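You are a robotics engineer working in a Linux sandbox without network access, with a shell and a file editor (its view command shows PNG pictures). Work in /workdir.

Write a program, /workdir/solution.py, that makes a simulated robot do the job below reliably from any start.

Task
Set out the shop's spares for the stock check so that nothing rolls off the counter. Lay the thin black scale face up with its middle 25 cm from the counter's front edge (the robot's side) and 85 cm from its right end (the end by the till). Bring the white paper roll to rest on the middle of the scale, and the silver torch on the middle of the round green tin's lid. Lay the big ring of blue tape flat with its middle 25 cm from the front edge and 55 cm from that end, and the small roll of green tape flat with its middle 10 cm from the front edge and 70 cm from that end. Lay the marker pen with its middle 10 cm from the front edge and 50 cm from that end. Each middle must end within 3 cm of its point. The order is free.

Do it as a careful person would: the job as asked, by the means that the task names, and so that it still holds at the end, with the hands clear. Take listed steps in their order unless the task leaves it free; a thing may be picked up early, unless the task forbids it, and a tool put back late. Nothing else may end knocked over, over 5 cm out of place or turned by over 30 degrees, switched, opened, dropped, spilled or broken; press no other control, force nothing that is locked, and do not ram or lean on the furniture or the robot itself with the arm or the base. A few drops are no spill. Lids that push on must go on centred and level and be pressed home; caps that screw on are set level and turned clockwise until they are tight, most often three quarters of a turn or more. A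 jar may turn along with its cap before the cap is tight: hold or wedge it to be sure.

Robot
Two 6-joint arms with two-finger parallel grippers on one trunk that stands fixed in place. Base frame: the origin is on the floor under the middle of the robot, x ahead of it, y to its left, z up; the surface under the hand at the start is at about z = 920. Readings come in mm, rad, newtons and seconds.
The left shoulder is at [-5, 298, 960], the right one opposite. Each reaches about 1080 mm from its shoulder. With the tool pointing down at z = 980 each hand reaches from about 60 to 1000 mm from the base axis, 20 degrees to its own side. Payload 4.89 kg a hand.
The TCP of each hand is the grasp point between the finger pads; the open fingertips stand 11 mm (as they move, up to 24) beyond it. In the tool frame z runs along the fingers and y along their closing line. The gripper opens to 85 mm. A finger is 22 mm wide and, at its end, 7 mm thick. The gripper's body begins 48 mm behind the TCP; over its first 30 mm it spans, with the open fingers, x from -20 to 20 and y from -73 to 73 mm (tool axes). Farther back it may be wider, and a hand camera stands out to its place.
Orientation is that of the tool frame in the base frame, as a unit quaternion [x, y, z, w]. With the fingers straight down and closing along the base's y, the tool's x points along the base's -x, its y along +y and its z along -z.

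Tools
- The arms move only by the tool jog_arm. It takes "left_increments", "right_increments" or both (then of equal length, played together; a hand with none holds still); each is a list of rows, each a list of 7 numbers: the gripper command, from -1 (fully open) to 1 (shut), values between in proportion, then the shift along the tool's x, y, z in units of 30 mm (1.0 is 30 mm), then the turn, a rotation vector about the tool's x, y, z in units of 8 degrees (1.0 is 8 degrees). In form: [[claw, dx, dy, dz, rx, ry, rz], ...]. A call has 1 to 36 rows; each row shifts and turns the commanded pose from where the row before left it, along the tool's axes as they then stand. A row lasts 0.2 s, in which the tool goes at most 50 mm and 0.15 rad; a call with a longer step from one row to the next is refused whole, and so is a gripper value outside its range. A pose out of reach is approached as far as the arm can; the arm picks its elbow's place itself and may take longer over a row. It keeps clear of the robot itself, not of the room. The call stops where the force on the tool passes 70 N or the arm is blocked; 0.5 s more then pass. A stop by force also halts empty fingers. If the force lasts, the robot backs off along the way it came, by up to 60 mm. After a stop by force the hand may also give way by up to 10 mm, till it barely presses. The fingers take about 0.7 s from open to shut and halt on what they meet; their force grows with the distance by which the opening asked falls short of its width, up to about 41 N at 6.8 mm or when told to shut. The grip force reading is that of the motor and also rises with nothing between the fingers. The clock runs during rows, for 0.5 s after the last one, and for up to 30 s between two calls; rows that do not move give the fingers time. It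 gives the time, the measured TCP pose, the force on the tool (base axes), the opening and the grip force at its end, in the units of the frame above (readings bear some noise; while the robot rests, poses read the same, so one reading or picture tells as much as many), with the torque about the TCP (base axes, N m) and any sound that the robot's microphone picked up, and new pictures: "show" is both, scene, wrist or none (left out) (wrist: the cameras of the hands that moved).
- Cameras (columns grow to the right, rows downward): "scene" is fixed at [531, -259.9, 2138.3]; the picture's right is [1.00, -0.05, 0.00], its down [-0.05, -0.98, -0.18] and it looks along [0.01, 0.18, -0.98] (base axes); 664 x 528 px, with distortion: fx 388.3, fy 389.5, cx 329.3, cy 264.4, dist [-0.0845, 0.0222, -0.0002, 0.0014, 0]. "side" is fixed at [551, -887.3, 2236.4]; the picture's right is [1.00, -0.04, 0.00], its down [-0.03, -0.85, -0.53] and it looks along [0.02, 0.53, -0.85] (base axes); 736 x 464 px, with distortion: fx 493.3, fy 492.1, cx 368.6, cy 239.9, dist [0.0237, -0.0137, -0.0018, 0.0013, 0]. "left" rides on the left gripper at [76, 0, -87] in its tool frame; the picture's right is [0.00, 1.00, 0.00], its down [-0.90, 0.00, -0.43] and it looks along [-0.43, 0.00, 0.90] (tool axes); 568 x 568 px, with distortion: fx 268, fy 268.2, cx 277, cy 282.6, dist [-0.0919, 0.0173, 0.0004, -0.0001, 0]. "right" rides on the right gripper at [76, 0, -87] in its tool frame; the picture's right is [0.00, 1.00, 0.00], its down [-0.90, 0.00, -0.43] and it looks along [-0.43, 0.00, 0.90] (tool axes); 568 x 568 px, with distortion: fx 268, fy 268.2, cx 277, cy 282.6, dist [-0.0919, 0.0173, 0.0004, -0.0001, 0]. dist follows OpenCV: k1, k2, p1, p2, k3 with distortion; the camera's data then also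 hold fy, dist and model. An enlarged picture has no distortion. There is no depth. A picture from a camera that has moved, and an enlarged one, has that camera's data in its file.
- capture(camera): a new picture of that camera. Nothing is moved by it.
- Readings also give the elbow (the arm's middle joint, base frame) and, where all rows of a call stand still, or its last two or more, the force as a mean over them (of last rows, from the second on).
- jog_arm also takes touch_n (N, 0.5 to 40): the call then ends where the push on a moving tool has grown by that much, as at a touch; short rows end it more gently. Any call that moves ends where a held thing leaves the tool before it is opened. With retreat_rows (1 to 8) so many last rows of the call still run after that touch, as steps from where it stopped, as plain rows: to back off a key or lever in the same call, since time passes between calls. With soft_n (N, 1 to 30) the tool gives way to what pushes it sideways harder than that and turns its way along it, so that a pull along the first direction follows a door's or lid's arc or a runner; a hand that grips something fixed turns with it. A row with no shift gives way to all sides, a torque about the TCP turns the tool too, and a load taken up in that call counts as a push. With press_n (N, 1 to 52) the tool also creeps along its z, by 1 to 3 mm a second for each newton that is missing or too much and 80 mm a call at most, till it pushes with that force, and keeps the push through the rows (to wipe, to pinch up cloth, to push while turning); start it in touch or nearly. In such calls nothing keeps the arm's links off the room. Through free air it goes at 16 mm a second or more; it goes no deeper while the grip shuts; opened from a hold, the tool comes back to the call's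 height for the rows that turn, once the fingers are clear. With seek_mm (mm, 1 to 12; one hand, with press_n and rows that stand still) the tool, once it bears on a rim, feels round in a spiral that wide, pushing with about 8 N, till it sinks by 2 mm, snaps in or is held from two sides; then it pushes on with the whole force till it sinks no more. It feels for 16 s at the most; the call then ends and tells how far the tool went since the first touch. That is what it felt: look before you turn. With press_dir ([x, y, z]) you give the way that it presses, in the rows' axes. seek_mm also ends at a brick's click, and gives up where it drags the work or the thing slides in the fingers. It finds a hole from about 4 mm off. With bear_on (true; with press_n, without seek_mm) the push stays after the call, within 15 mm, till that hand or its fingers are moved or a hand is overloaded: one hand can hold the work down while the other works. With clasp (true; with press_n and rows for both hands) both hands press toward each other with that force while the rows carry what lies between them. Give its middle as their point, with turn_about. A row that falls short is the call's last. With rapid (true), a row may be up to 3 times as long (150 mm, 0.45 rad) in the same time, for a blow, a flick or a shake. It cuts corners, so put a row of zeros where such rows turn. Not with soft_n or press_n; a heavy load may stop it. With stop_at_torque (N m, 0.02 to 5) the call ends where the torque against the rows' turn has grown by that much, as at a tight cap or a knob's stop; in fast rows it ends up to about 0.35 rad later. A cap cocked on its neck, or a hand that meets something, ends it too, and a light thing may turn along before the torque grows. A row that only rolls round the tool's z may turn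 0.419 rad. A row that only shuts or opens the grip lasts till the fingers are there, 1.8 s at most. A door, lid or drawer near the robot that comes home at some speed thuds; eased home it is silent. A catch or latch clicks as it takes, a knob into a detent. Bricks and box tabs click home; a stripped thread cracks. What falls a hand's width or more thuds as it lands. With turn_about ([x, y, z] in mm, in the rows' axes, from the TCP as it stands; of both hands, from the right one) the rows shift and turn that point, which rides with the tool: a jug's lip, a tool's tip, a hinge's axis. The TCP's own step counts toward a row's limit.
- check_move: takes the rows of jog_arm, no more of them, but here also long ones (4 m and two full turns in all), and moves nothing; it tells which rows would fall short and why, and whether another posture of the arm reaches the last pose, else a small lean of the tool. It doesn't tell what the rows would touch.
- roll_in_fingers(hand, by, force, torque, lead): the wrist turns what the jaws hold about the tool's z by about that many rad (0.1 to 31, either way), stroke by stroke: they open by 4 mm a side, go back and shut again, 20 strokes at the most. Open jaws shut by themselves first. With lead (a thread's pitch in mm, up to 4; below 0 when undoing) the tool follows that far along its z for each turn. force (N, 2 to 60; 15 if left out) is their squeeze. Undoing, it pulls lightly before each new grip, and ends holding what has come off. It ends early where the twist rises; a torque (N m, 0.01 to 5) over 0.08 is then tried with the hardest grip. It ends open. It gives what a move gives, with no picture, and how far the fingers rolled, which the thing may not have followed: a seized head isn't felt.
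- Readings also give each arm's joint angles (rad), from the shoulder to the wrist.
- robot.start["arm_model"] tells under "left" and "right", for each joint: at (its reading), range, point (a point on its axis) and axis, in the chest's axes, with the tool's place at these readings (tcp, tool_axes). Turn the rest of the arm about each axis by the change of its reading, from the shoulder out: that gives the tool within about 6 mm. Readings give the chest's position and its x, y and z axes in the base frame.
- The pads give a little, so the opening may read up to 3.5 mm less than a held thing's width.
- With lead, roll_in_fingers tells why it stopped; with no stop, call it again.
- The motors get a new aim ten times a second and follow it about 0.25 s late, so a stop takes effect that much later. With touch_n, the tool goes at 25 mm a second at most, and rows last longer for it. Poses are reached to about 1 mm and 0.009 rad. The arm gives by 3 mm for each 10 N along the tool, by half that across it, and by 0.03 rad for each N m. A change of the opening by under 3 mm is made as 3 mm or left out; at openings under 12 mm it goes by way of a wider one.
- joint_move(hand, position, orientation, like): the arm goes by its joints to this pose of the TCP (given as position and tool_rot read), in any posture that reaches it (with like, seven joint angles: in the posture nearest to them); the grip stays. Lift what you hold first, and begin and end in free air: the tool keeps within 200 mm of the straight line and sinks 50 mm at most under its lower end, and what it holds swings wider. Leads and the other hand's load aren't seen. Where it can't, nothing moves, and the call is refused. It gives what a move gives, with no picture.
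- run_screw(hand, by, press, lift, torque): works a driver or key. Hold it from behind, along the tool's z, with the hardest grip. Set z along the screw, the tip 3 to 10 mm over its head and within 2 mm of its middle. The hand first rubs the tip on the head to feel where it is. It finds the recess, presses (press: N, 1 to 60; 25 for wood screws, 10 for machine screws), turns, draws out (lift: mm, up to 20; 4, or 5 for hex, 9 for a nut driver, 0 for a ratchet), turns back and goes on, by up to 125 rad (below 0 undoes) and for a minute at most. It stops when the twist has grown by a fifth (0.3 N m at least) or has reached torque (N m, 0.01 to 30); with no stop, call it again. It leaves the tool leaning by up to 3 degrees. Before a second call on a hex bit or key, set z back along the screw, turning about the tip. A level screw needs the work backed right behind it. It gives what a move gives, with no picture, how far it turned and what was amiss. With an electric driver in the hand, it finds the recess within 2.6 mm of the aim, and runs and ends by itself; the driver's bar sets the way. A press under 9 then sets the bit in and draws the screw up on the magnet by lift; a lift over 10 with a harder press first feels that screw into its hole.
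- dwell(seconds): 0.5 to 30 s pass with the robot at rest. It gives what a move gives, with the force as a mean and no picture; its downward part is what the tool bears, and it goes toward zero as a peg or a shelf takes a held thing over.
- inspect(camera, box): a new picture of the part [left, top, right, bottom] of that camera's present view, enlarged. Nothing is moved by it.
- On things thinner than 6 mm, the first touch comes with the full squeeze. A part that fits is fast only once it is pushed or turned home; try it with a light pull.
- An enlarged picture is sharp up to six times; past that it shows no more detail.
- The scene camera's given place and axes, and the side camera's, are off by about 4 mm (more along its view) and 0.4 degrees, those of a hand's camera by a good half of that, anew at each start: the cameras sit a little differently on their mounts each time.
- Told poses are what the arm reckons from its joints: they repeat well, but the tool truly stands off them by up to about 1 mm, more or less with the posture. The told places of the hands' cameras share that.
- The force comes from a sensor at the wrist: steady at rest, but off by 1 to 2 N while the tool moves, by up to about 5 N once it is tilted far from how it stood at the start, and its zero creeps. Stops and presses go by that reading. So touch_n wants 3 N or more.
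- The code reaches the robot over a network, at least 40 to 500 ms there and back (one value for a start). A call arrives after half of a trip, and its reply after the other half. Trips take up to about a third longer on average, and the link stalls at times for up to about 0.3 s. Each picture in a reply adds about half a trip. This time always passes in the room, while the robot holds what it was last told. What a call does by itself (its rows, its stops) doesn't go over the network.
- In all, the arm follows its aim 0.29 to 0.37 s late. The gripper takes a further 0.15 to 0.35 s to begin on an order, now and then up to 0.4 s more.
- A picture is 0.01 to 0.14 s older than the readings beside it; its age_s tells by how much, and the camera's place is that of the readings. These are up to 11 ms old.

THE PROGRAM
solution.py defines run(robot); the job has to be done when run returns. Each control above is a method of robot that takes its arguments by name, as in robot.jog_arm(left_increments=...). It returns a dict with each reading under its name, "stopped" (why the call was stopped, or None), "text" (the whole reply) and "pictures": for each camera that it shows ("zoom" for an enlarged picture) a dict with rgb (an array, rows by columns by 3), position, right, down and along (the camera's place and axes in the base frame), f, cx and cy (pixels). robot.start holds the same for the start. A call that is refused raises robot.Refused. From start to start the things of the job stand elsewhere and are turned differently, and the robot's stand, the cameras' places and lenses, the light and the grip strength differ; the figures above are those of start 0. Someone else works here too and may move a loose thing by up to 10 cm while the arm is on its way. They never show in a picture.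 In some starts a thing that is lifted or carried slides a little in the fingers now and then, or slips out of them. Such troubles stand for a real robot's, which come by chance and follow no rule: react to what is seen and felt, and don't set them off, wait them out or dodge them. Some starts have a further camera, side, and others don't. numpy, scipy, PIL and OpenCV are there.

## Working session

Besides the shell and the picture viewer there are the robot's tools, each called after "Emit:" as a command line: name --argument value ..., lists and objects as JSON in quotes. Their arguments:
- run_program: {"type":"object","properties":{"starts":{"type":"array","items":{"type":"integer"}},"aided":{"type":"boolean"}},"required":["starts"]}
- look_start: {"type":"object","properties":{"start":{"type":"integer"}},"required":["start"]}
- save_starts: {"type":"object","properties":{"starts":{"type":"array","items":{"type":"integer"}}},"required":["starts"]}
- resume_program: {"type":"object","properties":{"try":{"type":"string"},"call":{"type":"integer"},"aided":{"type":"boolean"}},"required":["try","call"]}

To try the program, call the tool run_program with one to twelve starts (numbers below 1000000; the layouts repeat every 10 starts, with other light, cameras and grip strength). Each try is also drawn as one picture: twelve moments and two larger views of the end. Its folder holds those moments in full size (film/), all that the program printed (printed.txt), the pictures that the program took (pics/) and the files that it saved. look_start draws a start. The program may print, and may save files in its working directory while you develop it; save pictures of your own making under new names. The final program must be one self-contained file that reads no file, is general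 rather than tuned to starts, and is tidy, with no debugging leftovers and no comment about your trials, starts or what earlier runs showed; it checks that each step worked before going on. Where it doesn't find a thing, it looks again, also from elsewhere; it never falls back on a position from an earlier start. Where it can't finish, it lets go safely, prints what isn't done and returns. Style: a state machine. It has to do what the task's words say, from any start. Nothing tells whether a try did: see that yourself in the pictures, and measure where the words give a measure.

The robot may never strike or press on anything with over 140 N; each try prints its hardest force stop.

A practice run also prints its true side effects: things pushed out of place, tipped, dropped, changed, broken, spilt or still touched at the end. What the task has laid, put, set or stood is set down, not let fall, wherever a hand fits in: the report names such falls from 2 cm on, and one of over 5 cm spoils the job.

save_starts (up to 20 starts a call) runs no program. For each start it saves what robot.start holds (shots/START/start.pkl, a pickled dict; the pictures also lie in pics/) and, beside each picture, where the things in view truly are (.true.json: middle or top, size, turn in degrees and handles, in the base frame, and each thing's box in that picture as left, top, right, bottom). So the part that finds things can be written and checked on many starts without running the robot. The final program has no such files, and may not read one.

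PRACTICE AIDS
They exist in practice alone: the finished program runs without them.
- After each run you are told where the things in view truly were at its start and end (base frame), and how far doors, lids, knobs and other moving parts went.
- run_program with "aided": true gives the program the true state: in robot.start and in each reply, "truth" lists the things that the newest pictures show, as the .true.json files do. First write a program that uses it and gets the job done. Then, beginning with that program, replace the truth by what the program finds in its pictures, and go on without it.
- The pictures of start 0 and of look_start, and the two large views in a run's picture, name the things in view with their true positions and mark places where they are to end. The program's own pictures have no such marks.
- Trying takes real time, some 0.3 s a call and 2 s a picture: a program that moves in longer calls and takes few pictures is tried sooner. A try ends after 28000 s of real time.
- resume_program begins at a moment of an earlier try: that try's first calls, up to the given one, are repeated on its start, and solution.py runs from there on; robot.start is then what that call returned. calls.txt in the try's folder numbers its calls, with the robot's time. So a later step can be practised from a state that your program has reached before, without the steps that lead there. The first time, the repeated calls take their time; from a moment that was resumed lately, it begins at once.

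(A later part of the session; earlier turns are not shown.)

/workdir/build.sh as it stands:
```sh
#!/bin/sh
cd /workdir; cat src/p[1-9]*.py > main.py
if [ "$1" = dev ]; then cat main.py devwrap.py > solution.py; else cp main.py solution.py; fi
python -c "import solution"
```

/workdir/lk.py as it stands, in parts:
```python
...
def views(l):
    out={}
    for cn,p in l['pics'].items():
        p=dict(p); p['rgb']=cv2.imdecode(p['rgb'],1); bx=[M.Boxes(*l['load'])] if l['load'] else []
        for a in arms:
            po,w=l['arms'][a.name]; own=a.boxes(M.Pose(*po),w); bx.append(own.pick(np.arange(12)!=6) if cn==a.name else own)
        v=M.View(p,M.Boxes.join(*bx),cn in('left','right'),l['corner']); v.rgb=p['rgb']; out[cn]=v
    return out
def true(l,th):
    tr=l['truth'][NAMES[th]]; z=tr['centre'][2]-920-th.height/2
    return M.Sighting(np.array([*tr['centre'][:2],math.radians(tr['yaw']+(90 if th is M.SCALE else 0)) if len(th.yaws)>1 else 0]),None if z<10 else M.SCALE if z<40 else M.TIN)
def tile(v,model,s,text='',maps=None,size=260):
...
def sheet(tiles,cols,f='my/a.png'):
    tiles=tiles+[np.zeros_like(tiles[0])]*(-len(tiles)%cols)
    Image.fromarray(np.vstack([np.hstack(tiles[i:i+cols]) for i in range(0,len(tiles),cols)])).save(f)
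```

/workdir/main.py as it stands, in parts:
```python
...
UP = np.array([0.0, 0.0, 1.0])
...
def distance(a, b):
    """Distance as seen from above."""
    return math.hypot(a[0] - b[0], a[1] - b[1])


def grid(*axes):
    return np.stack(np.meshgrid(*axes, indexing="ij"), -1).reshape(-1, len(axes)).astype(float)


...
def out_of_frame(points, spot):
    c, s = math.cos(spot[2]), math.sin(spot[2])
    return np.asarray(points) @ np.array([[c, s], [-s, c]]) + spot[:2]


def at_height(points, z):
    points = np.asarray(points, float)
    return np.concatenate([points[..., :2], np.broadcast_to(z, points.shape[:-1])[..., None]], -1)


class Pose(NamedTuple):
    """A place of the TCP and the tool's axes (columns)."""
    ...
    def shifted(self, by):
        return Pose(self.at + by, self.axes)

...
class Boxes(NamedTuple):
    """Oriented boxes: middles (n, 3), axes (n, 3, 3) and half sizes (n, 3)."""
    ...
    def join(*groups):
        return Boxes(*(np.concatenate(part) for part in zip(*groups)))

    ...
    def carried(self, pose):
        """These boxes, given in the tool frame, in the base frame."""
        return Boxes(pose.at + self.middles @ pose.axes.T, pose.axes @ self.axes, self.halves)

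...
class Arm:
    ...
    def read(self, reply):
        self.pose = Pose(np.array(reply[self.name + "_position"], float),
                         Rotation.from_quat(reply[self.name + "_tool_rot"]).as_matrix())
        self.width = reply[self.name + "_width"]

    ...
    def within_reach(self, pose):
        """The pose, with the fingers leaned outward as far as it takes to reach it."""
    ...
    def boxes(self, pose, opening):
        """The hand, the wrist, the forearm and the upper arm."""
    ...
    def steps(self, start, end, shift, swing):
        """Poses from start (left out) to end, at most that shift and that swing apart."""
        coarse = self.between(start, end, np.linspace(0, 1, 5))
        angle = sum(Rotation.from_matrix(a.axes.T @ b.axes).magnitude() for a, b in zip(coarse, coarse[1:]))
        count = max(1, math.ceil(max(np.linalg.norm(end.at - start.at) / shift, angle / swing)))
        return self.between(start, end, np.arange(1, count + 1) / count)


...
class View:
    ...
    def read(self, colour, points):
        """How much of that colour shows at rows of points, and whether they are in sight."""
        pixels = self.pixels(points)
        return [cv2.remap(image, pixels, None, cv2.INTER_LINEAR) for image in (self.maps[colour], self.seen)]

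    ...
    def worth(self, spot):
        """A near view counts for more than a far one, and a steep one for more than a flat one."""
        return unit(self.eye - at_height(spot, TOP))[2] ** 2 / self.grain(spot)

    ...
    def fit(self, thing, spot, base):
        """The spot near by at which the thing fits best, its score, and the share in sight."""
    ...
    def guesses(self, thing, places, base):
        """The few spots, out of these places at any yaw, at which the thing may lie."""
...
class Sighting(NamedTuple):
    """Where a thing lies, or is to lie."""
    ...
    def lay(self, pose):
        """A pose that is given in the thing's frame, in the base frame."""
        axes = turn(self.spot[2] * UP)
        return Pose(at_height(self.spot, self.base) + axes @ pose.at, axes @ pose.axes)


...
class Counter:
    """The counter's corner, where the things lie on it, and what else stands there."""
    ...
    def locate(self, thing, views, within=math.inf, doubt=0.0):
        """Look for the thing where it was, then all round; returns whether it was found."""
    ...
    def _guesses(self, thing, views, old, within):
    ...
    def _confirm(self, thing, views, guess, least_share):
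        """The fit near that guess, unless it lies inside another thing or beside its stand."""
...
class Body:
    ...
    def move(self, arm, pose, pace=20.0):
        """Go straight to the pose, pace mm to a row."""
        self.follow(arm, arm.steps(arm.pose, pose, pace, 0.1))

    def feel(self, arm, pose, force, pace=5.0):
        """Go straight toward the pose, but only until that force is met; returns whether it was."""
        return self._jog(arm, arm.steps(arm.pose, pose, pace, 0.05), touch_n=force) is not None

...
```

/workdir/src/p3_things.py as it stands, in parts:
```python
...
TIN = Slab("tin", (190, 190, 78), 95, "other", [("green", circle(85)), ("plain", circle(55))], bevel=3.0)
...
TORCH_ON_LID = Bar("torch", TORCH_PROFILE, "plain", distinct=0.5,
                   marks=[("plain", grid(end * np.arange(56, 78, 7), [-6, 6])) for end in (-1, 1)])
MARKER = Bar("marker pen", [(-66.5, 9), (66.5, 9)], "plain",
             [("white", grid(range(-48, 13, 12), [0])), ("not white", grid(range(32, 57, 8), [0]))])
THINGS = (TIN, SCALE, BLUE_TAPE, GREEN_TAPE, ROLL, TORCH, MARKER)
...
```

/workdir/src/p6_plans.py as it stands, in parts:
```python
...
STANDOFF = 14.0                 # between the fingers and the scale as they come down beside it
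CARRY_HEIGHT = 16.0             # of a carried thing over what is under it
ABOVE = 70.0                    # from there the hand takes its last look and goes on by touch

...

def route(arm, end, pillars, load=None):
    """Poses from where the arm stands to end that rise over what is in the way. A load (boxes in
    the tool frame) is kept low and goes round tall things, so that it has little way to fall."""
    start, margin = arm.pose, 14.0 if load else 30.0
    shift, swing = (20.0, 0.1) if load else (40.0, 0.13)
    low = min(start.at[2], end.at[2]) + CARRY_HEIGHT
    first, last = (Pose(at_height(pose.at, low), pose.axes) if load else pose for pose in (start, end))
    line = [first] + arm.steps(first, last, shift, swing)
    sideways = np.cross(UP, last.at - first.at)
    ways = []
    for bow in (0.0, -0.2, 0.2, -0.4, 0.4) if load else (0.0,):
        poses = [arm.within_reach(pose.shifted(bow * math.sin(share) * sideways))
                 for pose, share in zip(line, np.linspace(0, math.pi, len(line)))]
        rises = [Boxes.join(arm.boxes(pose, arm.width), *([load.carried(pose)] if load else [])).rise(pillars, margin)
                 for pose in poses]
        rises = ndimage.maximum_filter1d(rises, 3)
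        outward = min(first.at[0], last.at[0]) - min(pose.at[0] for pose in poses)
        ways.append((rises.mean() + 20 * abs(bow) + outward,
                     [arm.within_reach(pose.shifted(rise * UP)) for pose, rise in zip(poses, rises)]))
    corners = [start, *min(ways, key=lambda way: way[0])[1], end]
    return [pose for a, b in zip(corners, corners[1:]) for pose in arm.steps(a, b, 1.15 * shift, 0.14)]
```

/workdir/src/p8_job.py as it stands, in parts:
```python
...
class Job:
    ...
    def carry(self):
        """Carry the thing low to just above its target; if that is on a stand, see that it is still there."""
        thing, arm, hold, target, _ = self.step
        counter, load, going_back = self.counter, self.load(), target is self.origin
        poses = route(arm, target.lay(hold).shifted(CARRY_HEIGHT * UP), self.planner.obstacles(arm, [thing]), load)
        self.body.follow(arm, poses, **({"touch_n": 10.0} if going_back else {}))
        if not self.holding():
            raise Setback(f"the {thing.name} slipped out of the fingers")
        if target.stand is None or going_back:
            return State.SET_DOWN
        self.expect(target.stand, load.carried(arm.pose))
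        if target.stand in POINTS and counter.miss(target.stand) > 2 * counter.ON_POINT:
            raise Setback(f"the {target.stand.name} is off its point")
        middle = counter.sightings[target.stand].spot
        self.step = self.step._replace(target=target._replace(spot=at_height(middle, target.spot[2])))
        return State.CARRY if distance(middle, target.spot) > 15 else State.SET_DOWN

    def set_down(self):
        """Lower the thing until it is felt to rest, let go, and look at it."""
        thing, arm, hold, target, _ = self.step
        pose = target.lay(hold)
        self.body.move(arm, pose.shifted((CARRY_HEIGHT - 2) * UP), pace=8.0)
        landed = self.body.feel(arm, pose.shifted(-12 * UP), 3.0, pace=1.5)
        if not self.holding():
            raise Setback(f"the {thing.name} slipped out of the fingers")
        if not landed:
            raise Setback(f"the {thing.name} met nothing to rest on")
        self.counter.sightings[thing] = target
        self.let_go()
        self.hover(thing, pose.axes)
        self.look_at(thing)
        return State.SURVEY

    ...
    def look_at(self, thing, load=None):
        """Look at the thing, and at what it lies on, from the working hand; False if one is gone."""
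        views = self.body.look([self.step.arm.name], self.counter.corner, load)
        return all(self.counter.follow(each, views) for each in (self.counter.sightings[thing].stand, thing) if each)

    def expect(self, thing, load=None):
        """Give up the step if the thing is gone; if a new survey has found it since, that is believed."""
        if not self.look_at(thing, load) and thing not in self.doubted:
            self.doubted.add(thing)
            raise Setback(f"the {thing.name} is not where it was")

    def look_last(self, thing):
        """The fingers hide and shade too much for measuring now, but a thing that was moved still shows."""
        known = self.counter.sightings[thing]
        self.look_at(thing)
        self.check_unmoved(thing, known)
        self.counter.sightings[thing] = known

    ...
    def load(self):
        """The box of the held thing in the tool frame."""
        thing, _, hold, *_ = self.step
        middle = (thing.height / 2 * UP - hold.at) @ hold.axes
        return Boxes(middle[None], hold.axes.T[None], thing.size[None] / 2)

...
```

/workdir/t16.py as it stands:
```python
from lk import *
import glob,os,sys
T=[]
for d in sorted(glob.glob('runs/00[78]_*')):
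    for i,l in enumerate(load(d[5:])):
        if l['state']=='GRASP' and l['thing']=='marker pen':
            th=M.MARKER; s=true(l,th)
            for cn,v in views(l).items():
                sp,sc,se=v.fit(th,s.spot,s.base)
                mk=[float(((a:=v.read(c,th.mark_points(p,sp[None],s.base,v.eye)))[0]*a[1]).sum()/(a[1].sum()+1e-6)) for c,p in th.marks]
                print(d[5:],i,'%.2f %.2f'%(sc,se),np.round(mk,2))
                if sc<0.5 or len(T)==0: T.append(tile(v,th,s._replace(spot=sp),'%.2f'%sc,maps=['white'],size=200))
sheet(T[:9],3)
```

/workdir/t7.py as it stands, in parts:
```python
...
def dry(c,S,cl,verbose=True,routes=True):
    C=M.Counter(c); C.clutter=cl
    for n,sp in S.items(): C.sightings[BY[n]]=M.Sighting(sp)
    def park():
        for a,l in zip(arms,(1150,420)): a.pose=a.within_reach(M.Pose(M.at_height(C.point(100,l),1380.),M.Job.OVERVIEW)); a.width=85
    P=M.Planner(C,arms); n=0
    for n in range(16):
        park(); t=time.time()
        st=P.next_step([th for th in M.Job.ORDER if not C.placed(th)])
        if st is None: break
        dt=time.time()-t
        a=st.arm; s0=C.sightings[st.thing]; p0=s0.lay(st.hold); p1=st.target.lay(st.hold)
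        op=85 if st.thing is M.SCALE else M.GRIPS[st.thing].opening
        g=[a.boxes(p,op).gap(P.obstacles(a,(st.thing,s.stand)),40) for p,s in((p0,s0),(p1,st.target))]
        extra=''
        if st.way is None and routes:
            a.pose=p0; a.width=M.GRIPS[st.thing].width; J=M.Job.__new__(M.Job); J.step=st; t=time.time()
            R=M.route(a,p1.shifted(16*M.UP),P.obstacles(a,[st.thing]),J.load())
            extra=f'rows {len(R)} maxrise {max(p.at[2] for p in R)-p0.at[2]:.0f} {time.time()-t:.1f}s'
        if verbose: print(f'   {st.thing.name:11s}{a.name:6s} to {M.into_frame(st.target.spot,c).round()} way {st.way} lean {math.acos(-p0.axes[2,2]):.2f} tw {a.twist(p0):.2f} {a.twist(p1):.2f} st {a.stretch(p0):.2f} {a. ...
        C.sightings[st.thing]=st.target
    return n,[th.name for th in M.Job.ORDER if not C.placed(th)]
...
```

View /workdir/my/a.png

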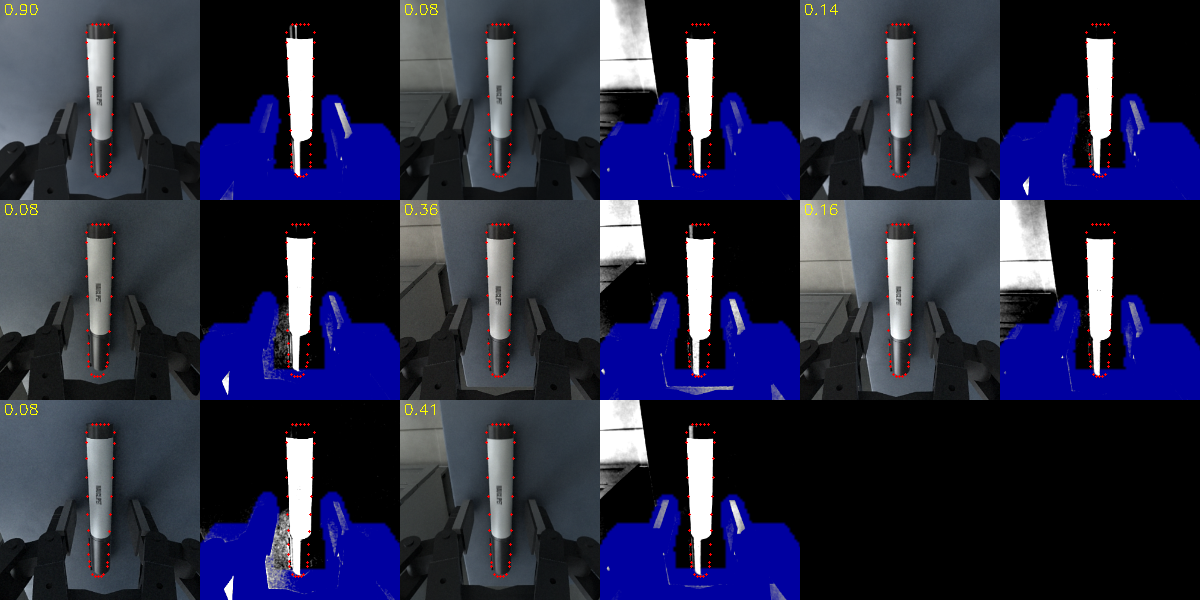

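```bash
cd /workdir; python - <<'E'
def sub(f,a,b):
    s=open(f).read(); assert s.count(a)==1,(f,a,s.count(a)); open(f,'w').write(s.replace(a,b))
sub('src/p3_things.py','("not white", grid(range(32, 57, 8), [0]))','("not white", grid(range(32, 57, 8), [-6, 6]))')
f='src/p6_plans.py'
sub(f,'''CARRY_HEIGHT = 16.0             # of a carried thing over what is under it
''','''CARRY_HEIGHT = 16.0             # of a carried thing over the bare counter
CLEARANCE = 32.0                # over anything else: more than it can slide down in the fingers
''')
s=open(f).read(); i=s.index('def route(')
s=s[:i]+'''def route(arm, end, pillars, load=None):
    """Poses from where the arm stands to end that rise over what is in the way. A load (a box in
    the tool frame) is kept low and goes round tall things, so that it has little way to fall;
    its route ends in the air above end."""
    start, margin = arm.pose, 14.0 if load else 30.0
    shift, swing = (20.0, 0.1) if load else (40.0, 0.13)
    low = min(start.at[2], end.at[2]) + CARRY_HEIGHT
    first, last = (Pose(at_height(pose.at, low), pose.axes) if load else pose for pose in (start, end))
    line = [first] + arm.steps(first, last, shift, swing)
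    sideways = np.cross(UP, last.at - first.at)

    def rise(pose):
        sagged = [load.carried(pose.shifted((margin - CLEARANCE) * UP))] if load else []
        return Boxes.join(arm.boxes(pose, arm.width), *sagged).rise(pillars, margin)

    ways = []
    for bow in (0.0, -0.2, 0.2, -0.4, 0.4) if load else (0.0,):
        poses = [arm.within_reach(pose.shifted(bow * math.sin(share) * sideways))
                 for pose, share in zip(line, np.linspace(0, math.pi, len(line)))]
        rises = ndimage.maximum_filter1d([rise(pose) for pose in poses], 3)
        outward = min(first.at[0], last.at[0]) - min(pose.at[0] for pose in poses)
        ways.append((rises.mean() + 20 * abs(bow) + outward,
                     [arm.within_reach(pose.shifted(up * UP)) for pose, up in zip(poses, rises)]))
    corners = [start, *min(ways, key=lambda way: way[0])[1]] + ([] if load else [end])
    return [pose for a, b in zip(corners, corners[1:]) for pose in arm.steps(a, b, 1.15 * shift, 0.14)]


'''
open(f,'w').write(s)
f='src/p8_job.py'
sub(f,"route(arm, target.lay(hold).shifted(CARRY_HEIGHT * UP), self","route(arm, target.lay(hold), self")
sub(f,'''        pose = target.lay(hold)
        self.body.move(arm, pose.shifted((CARRY_HEIGHT - 2) * UP), pace=8.0)
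        landed = self.body.feel(arm, pose.shifted(-12 * UP), 3.0, pace=1.5)
''','''        body, pose = self.body, target.lay(hold)
        body.move(arm, pose.shifted(min(arm.pose.at[2] - pose.at[2], CLEARANCE) * UP), pace=8.0)
        landed = body.feel(arm, pose.shifted(-12 * UP), 3.0, pace=1.5)
        if arm.pose.at[2] > pose.at[2] + 6:     # it has slid or tipped in the fingers: seat it flat
            landed = body.feel(arm, pose.shifted(-12 * UP), 6.0, pace=1.5)
''')
sub(f,'''        """The fingers hide and shade too much for measuring now, but a thing that was moved still shows."""
        known = self.counter.sightings[thing]
        self.look_at(thing)
''','''        """The fingers hide and shade too much for measuring now, but a thing that was moved still shows."""
        known = self.counter.sightings[thing]
        self.expect(thing)
''')
E
./build.sh dev; sed -i 's/R=M.route(a,p1.shifted(16\*M.UP)/R=M.route(a,p1/' t7.py; python t16.py | awk '{printf "%s ",$3}'; echo; python t7.py | head -32; cat t10.py
```

```text
0.67 0.91 0.69 0.84 0.54 0.78 0.52 0.77 0.79 0.84 0.59 0.87 0.60 0.77 0.61 0.65 0.51 0.57 0.78 0.85 
20
   torch      left   to [ 290. 1117.] way None lean 0.00 tw -1.62 -1.43 st 0.48 0.77 gap 40 40 z 946 0.4s rows 29 maxrise 110 0.1s
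   scale      left   to [166. 849.] way [0. 1. 0.] lean 0.00 tw 1.05 1.11 st 0.77 0.74 gap 40 40 z 935 0.7s 
   scale      left   to [250. 850.] way [1. 0. 0.] lean 0.00 tw -0.40 -0.34 st 0.56 0.64 gap 40 40 z 935 0.2s 
   paper roll left   to [250. 850.] way None lean 0.20 tw 0.16 0.35 st 0.92 0.71 gap 40 40 z 958 0.5s rows 13 maxrise 50 0.2s
   green tape right  to [100. 700.] way None lean 0.00 tw -0.08 0.06 st 0.59 0.66 gap 40 40 z 942 0.4s rows 6 maxrise 16 0.0s
   blue tape  right  to [250. 550.] way None lean 0.00 tw -0.09 0.22 st 0.64 0.75 gap 40 40 z 947 0.3s rows 11 maxrise 16 0.1s
   marker pen right  to [100. 500.] way None lean 0.00 tw 1.13 1.66 st 0.69 0.55 gap 40 40 z 947 0.2s rows 19 maxrise 16 0.1s
   (7, [])
21
   torch      left   to [ 328. 1391.] way None lean 0.00 tw -1.84 -1.14 st 0.54 0.83 gap 40 40 z 946 0.8s rows 37 maxrise 110 0.2s
   scale      right  to [158. 851.] way [0. 1. 0.] lean 0.00 tw -1.30 -1.14 st 0.65 0.71 gap 20 40 z 935 0.6s 
   scale      left   to [250. 850.] way [1. 0. 0.] lean 0.00 tw -0.46 -0.39 st 0.58 0.67 gap 40 40 z 935 0.2s 
   paper roll right  to [250. 850.] way None lean 0.00 tw -1.76 -1.36 st 0.69 0.88 gap 40 40 z 958 1.8s rows 17 maxrise 50 0.1s
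   green tape right  to [100. 700.] way None lean 0.00 tw -0.37 -0.02 st 0.55 0.62 gap 40 40 z 942 0.6s rows 11 maxrise 16 0.1s
   blue tape  right  to [250. 550.] way None lean 0.00 tw -0.22 0.14 st 0.55 0.72 gap 40 40 z 947 0.2s rows 13 maxrise 16 0.1s
   marker pen right  to [100. 500.] way None lean 0.00 tw 0.76 1.57 st 0.57 0.53 gap 40 40 z 947 0.1s rows 22 maxrise 16 0.1s
   (7, [])
22
   torch      left   to [ 299. 1366.] way None lean 0.00 tw -1.13 -1.17 st 0.52 0.85 gap 40 40 z 946 0.8s rows 26 maxrise 110 0.2s
   scale      left   to [249. 990.] way [1. 0. 0.] lean 0.00 tw -0.21 -0.16 st 0.50 0.64 gap 40 40 z 935 0.2s 
   scale      left   to [250. 850.] way [-0. -1. -0.] lean 0.00 tw -1.56 -1.76 st 0.74 0.79 gap 40 40 z 935 0.1s 
   paper roll right  to [250. 850.] way None lean 0.00 tw -1.36 -1.09 st 0.78 0.93 gap 40 40 z 958 1.4s rows 13 maxrise 50 0.1s
   green tape right  to [100. 700.] way None lean 0.00 tw -0.33 -0.05 st 0.60 0.67 gap 40 40 z 942 0.7s rows 10 maxrise 16 0.0s
   blue tape  right  to [250. 550.] way None lean 0.00 tw -0.26 0.13 st 0.68 0.78 gap 40 40 z 947 0.3s rows 14 maxrise 16 0.1s
   marker pen right  to [100. 500.] way None lean 0.00 tw 1.02 1.56 st 0.77 0.58 gap 40 40 z 947 0.2s rows 21 maxrise 16 0.1s
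   (7, [])
23
   torch      left   to [ 267. 1406.] way None lean 0.00 tw -1.81 -1.12 st 0.59 0.83 gap 18 40 z 946 0.6s rows 34 maxrise 110 0.2s
   scale      left   to [250. 988.] way [1. 0. 0.] lean 0.00 tw -0.16 -0.16 st 0.62 0.64 gap 40 40 z 935 0.2s 
   scale      left   to [250. 850.] way [-0. -1. -0.] lean 0.00 tw -1.56 -1.76 st 0.74 0.79 gap 40 40 z 935 0.1s 
   paper roll right  to [250. 850.] way None lean 0.20 tw 1.37 1.71 st 0.85 0.87 gap 40 40 z 958 1.1s rows 16 maxrise 50 0.2s
# score of the true fit and of the best false one, on first surveys and on surveys with the torch on the lid
from lk import *
import collections,sys
from multiprocessing import Pool
def one(a):
    run,i=a; l=load(run)[i]; V=list(views(l).values()); out=[]
    C=M.Counter(l['corner'])
    for th in M.THINGS:
        tr=true(l,th); F=[x for x in (C._confirm(th,V,g,0.5) for g in C._guesses(th,V,None,1e9)) if x]
        good=[x for x in F if M.distance(x.spot,tr.spot)<16 and x.stand is tr.stand]; bad=[x for x in F if M.distance(x.spot,tr.spot)>=16 or x.stand is not tr.stand]
        g=max(good,key=lambda x:x.score,default=None); b=max(bad,key=lambda x:x.score,default=None)
        out.append((th.name+(' on '+tr.stand.name if tr.stand else ''),run,i,g.score if g else 0,M.distance(g.spot,tr.spot) if g else 99,b.score if b else 0,b and (M.into_frame(b.spot,l['corner']).round(),b.stand and b.stand.name,round(M.distance(b.spot,tr.spot)))))
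        if g: C.sightings[th]=g
    return out
if __name__=='__main__':
    jobs=[]
    for f in sorted(glob.glob(f'runs/{sys.argv[1]}/looks.pkl')):
        run=f.split('/')[1]; idx=[i for i,l in enumerate(load(run)) if l['state']=='SURVEY']; jobs+=[(run,idx[0]),(run,idx[-1])]
    R=collections.defaultdict(list)
    with Pool(2) as p:
        for o in p.map(one,jobs):
            for x in o: R[x[0]].append(x[1:])
    for k,v in R.items():
        a=np.array([x[2:5] for x in v]); w=max(v,key=lambda x:x[4]); m=min(v,key=lambda x:x[2])
        print(f'{k:22s} n={len(v)} true',np.percentile(a[:,0],[0,50,100]),m[:2],f'maxerr {a[:,1].max():.0f} false {w[4]:.2f}',w[:2],w[5])Exception ignored on flushing sys.stdout:
BrokenPipeError: [Errno 32] Broken pipe
```

```bash
cd /workdir; time python t10.py '008_*'
```

```text
tin                    n=20 true [0.69 0.85 0.97] ('008_start41', 50) maxerr 8 false 0.00 ('008_start40', 2) None
scale                  n=20 true [0.64 0.81 0.91] ('008_start42', 2) maxerr 5 false 0.39 ('008_start43', 2) (array([155., 988.]), None, 70)
blue tape              n=20 true [0.95 0.96 0.97] ('008_start41', 50) maxerr 5 false 0.00 ('008_start40', 2) None
green tape             n=20 true [0.95 0.97 0.97] ('008_start43', 2) maxerr 4 false 0.00 ('008_start40', 2) None
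paper roll             n=10 true [0.9  0.96 0.97] ('008_start49', 2) maxerr 5 false 0.55 ('008_start40', 2) (array([479., 194.]), None, 492)
torch                  n=10 true [0.72 0.88 0.94] ('008_start49', 2) maxerr 10 false 0.64 ('008_start43', 2) (array([ 277., 1442.]), 'tin', 526)
marker pen             n=20 true [0.76 0.9  0.96] ('008_start42', 2) maxerr 5 false 0.48 ('008_start46', 39) (array([102., 528.]), None, 30)
paper roll on scale    n=10 true [0.9  0.95 0.97] ('008_start47', 42) maxerr 5 false 0.54 ('008_start48', 39) (array([481., 197.]), None, 693)
torch on tin           n=10 true [0.   0.92 0.97] ('008_start43', 43) maxerr 99 false 0.70 ('008_start43', 43) (array([ 279., 1444.]), 'tin', 31)
real	1m49.915s
user	3m19.547s
sys	0m0.733s
```

```bash
cd /workdir; cat > t17.py <<'E'
from lk import *
import sys
T=[]
for a in sys.argv[1:]:
    run,i=a.split(':'); l=load(run)[int(i)]; V=views(l); VV=list(V.values())
    C=M.Counter(l['corner']); C.locate(M.TIN,VV); tin=C.sightings[M.TIN]
    F=[x for x in (C._confirm(M.TORCH,VV,g,0.5) for g in C._guesses(M.TORCH,VV,None,1e9)) if x and x.stand]
    print(a,[(np.round(x.spot-tin.spot,1).tolist(),round(x.score,2)) for x in F])
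    if not F: continue
    b=max(F,key=lambda x:x.score)
    for cn,v in V.items():
        if v.share(M.TORCH_ON_LID,b)>0.5:
            sp,sc,se=v.fit(M.TORCH_ON_LID,b.spot,b.base); print('   ',cn,np.round(sp-tin.spot,1),'%.2f'%sc,'worth %.2f'%v.worth(sp))
            T.append(tile(v,M.TORCH_ON_LID,b._replace(spot=sp),f'{cn} {sc:.2f}',size=300))
sheet(T,2)
E
python t17.py 008_start43:2 008_start43:43
```

```text
008_start43:2 [([-55.0, -54.1, 1.7], 0.44), ([-14.9, -69.0, 3.8], 0.47), ([7.8, 30.1, 5.1], 0.64), ([-38.3, 24.8, 4.5], 0.63), ([0.3, 40.8, 0.4], 0.36), ([49.9, 7.2, 1.2], 0.38)]
    scene [ 8.9 38.2  5.2] 0.63 worth 0.18
    left [ 8.3 30.4  5.1] 0.66 worth 0.26
008_start43:43 [([-15.9, -68.2, 3.8], 0.48), ([9.6, 31.8, 5.1], 0.7), ([-53.9, -54.9, 1.7], 0.44), ([-38.9, 25.6, 4.5], 0.6), ([-20.3, 84.3, 4.8], 0.52)]
    scene [ 8.2 35.2  5.2] 0.70 worth 0.18
    left [11.5 33.3  5.1] 0.69 worth 0.25
```

View /workdir/my/a.png

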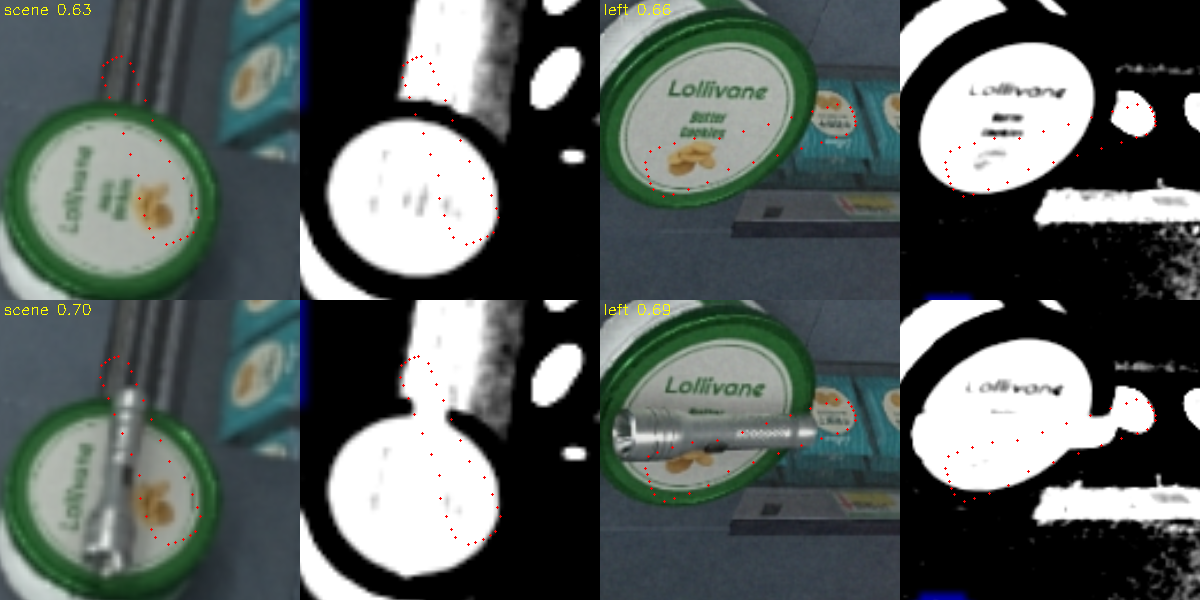

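```bash
cd /workdir; python - <<'E'
def sub(f,a,b):
    s=open(f).read(); assert s.count(a)==1,(f,a,s.count(a)); open(f,'w').write(s.replace(a,b))
sub('src/p3_things.py','''                   marks=[("plain", grid(end * np.arange(56, 78, 7), [-6, 6])) for end in (-1, 1)])''',
'''                   marks=[("plain", grid(place + np.arange(-6, 7, 6), [-6, 6])) for place in range(-70, 71, 14)])''')
E
./build.sh dev; cat > t18.py <<'E'
from lk import *
import sys
from multiprocessing import Pool
def one(a):
    run,i=a; l=load(run)[i]; V=list(views(l).values()); C=M.Counter(l['corner']); C.sightings[M.TIN]=true(l,M.TIN)._replace(close=False); C.locate(M.TIN,V); tr=true(l,M.TORCH)
    th=M.TORCH; places=M.out_of_frame(M.grid(*(np.arange(0,s,8) for s in M.WORK_AREA)),C.corner); places=places[M.TIN.margin(places,C.sightings[M.TIN].spot)<0]
    G=[M.Sighting(sp,M.TIN) for v in V for sp in v.guesses(M.TORCH_ON_LID,places,998.)]
    F=[x for x in (C._confirm(th,V,g,0.5) for g in G) if x]
    good=[x.score for x in F if M.distance(x.spot,tr.spot)<14 and tr.stand]; bad=[(round(x.score,2),round(M.distance(x.spot,C.sightings[M.TIN].spot))) for x in F if M.distance(x.spot,tr.spot)>=14]
    return run[-2:],bool(tr.stand),round(max(good,default=0),2),max(bad,default=(0,0))
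if __name__=='__main__':
    jobs=[]
    for f in sorted(glob.glob(f'runs/{sys.argv[1]}/looks.pkl')):
        run=f.split('/')[1]; idx=[i for i,l in enumerate(load(run)) if l['state']=='SURVEY']; jobs+=[(run,idx[0]),(run,idx[-1])]
    with Pool(2) as p: R=p.map(one,jobs)
    print('empty',*[f'{r[0]}:{r[3]}' for r in R if not r[1]])
    print('on',*[f'{r[0]}:{r[2]}/{r[3]}' for r in R if r[1]])
E
time python t18.py '00[678]_*'
```

```text
empty 20:(0, 0) 24:(0.1, 85) 29:(0, 0) 30:(0, 0) 31:(0.22, 84) 32:(0.06, 36) 33:(0.12, 10) 34:(0, 0) 35:(0.07, 39) 36:(0.11, 32) 37:(0.05, 35) 38:(0.06, 92) 39:(0, 0) 40:(0.11, 28) 41:(0.19, 84) 42:(0, 0) 43:(0.2, 32) 44:(0.09, 37) 45:(0, 0) 46:(0.09, 31) 47:(0.09, 36) 48:(0.02, 80) 49:(0, 0)
on 20:0.98/(0.46, 12) 24:0.79/(0.48, 29) 29:0.85/(0.15, 32) 30:0.95/(0.35, 27) 31:0.7/(0.55, 44) 32:0.94/(0.32, 33) 33:0.68/(0.65, 35) 34:0.93/(0.24, 29) 35:0.98/(0.36, 34) 36:0.97/(0.46, 18) 37:0.94/(0.65, 26) 38:0.94/(0.23, 15) 39:0.76/(0.29, 21) 40:0.93/(0.28, 30) 41:0.93/(0.51, 21) 42:0.92/(0.3, 33) 43:0.63/(0.68, 33) 44:0.88/(0.23, 28) 45:0.87/(0.26, 35) 46:0.96/(0.2, 27) 47:0.96/(0.38, 24) 48:0.92/(0.39, 29) 49:0.85/(0.37, 29)
real	0m27.351s
user	0m50.423s
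sys	0m1.857s
```

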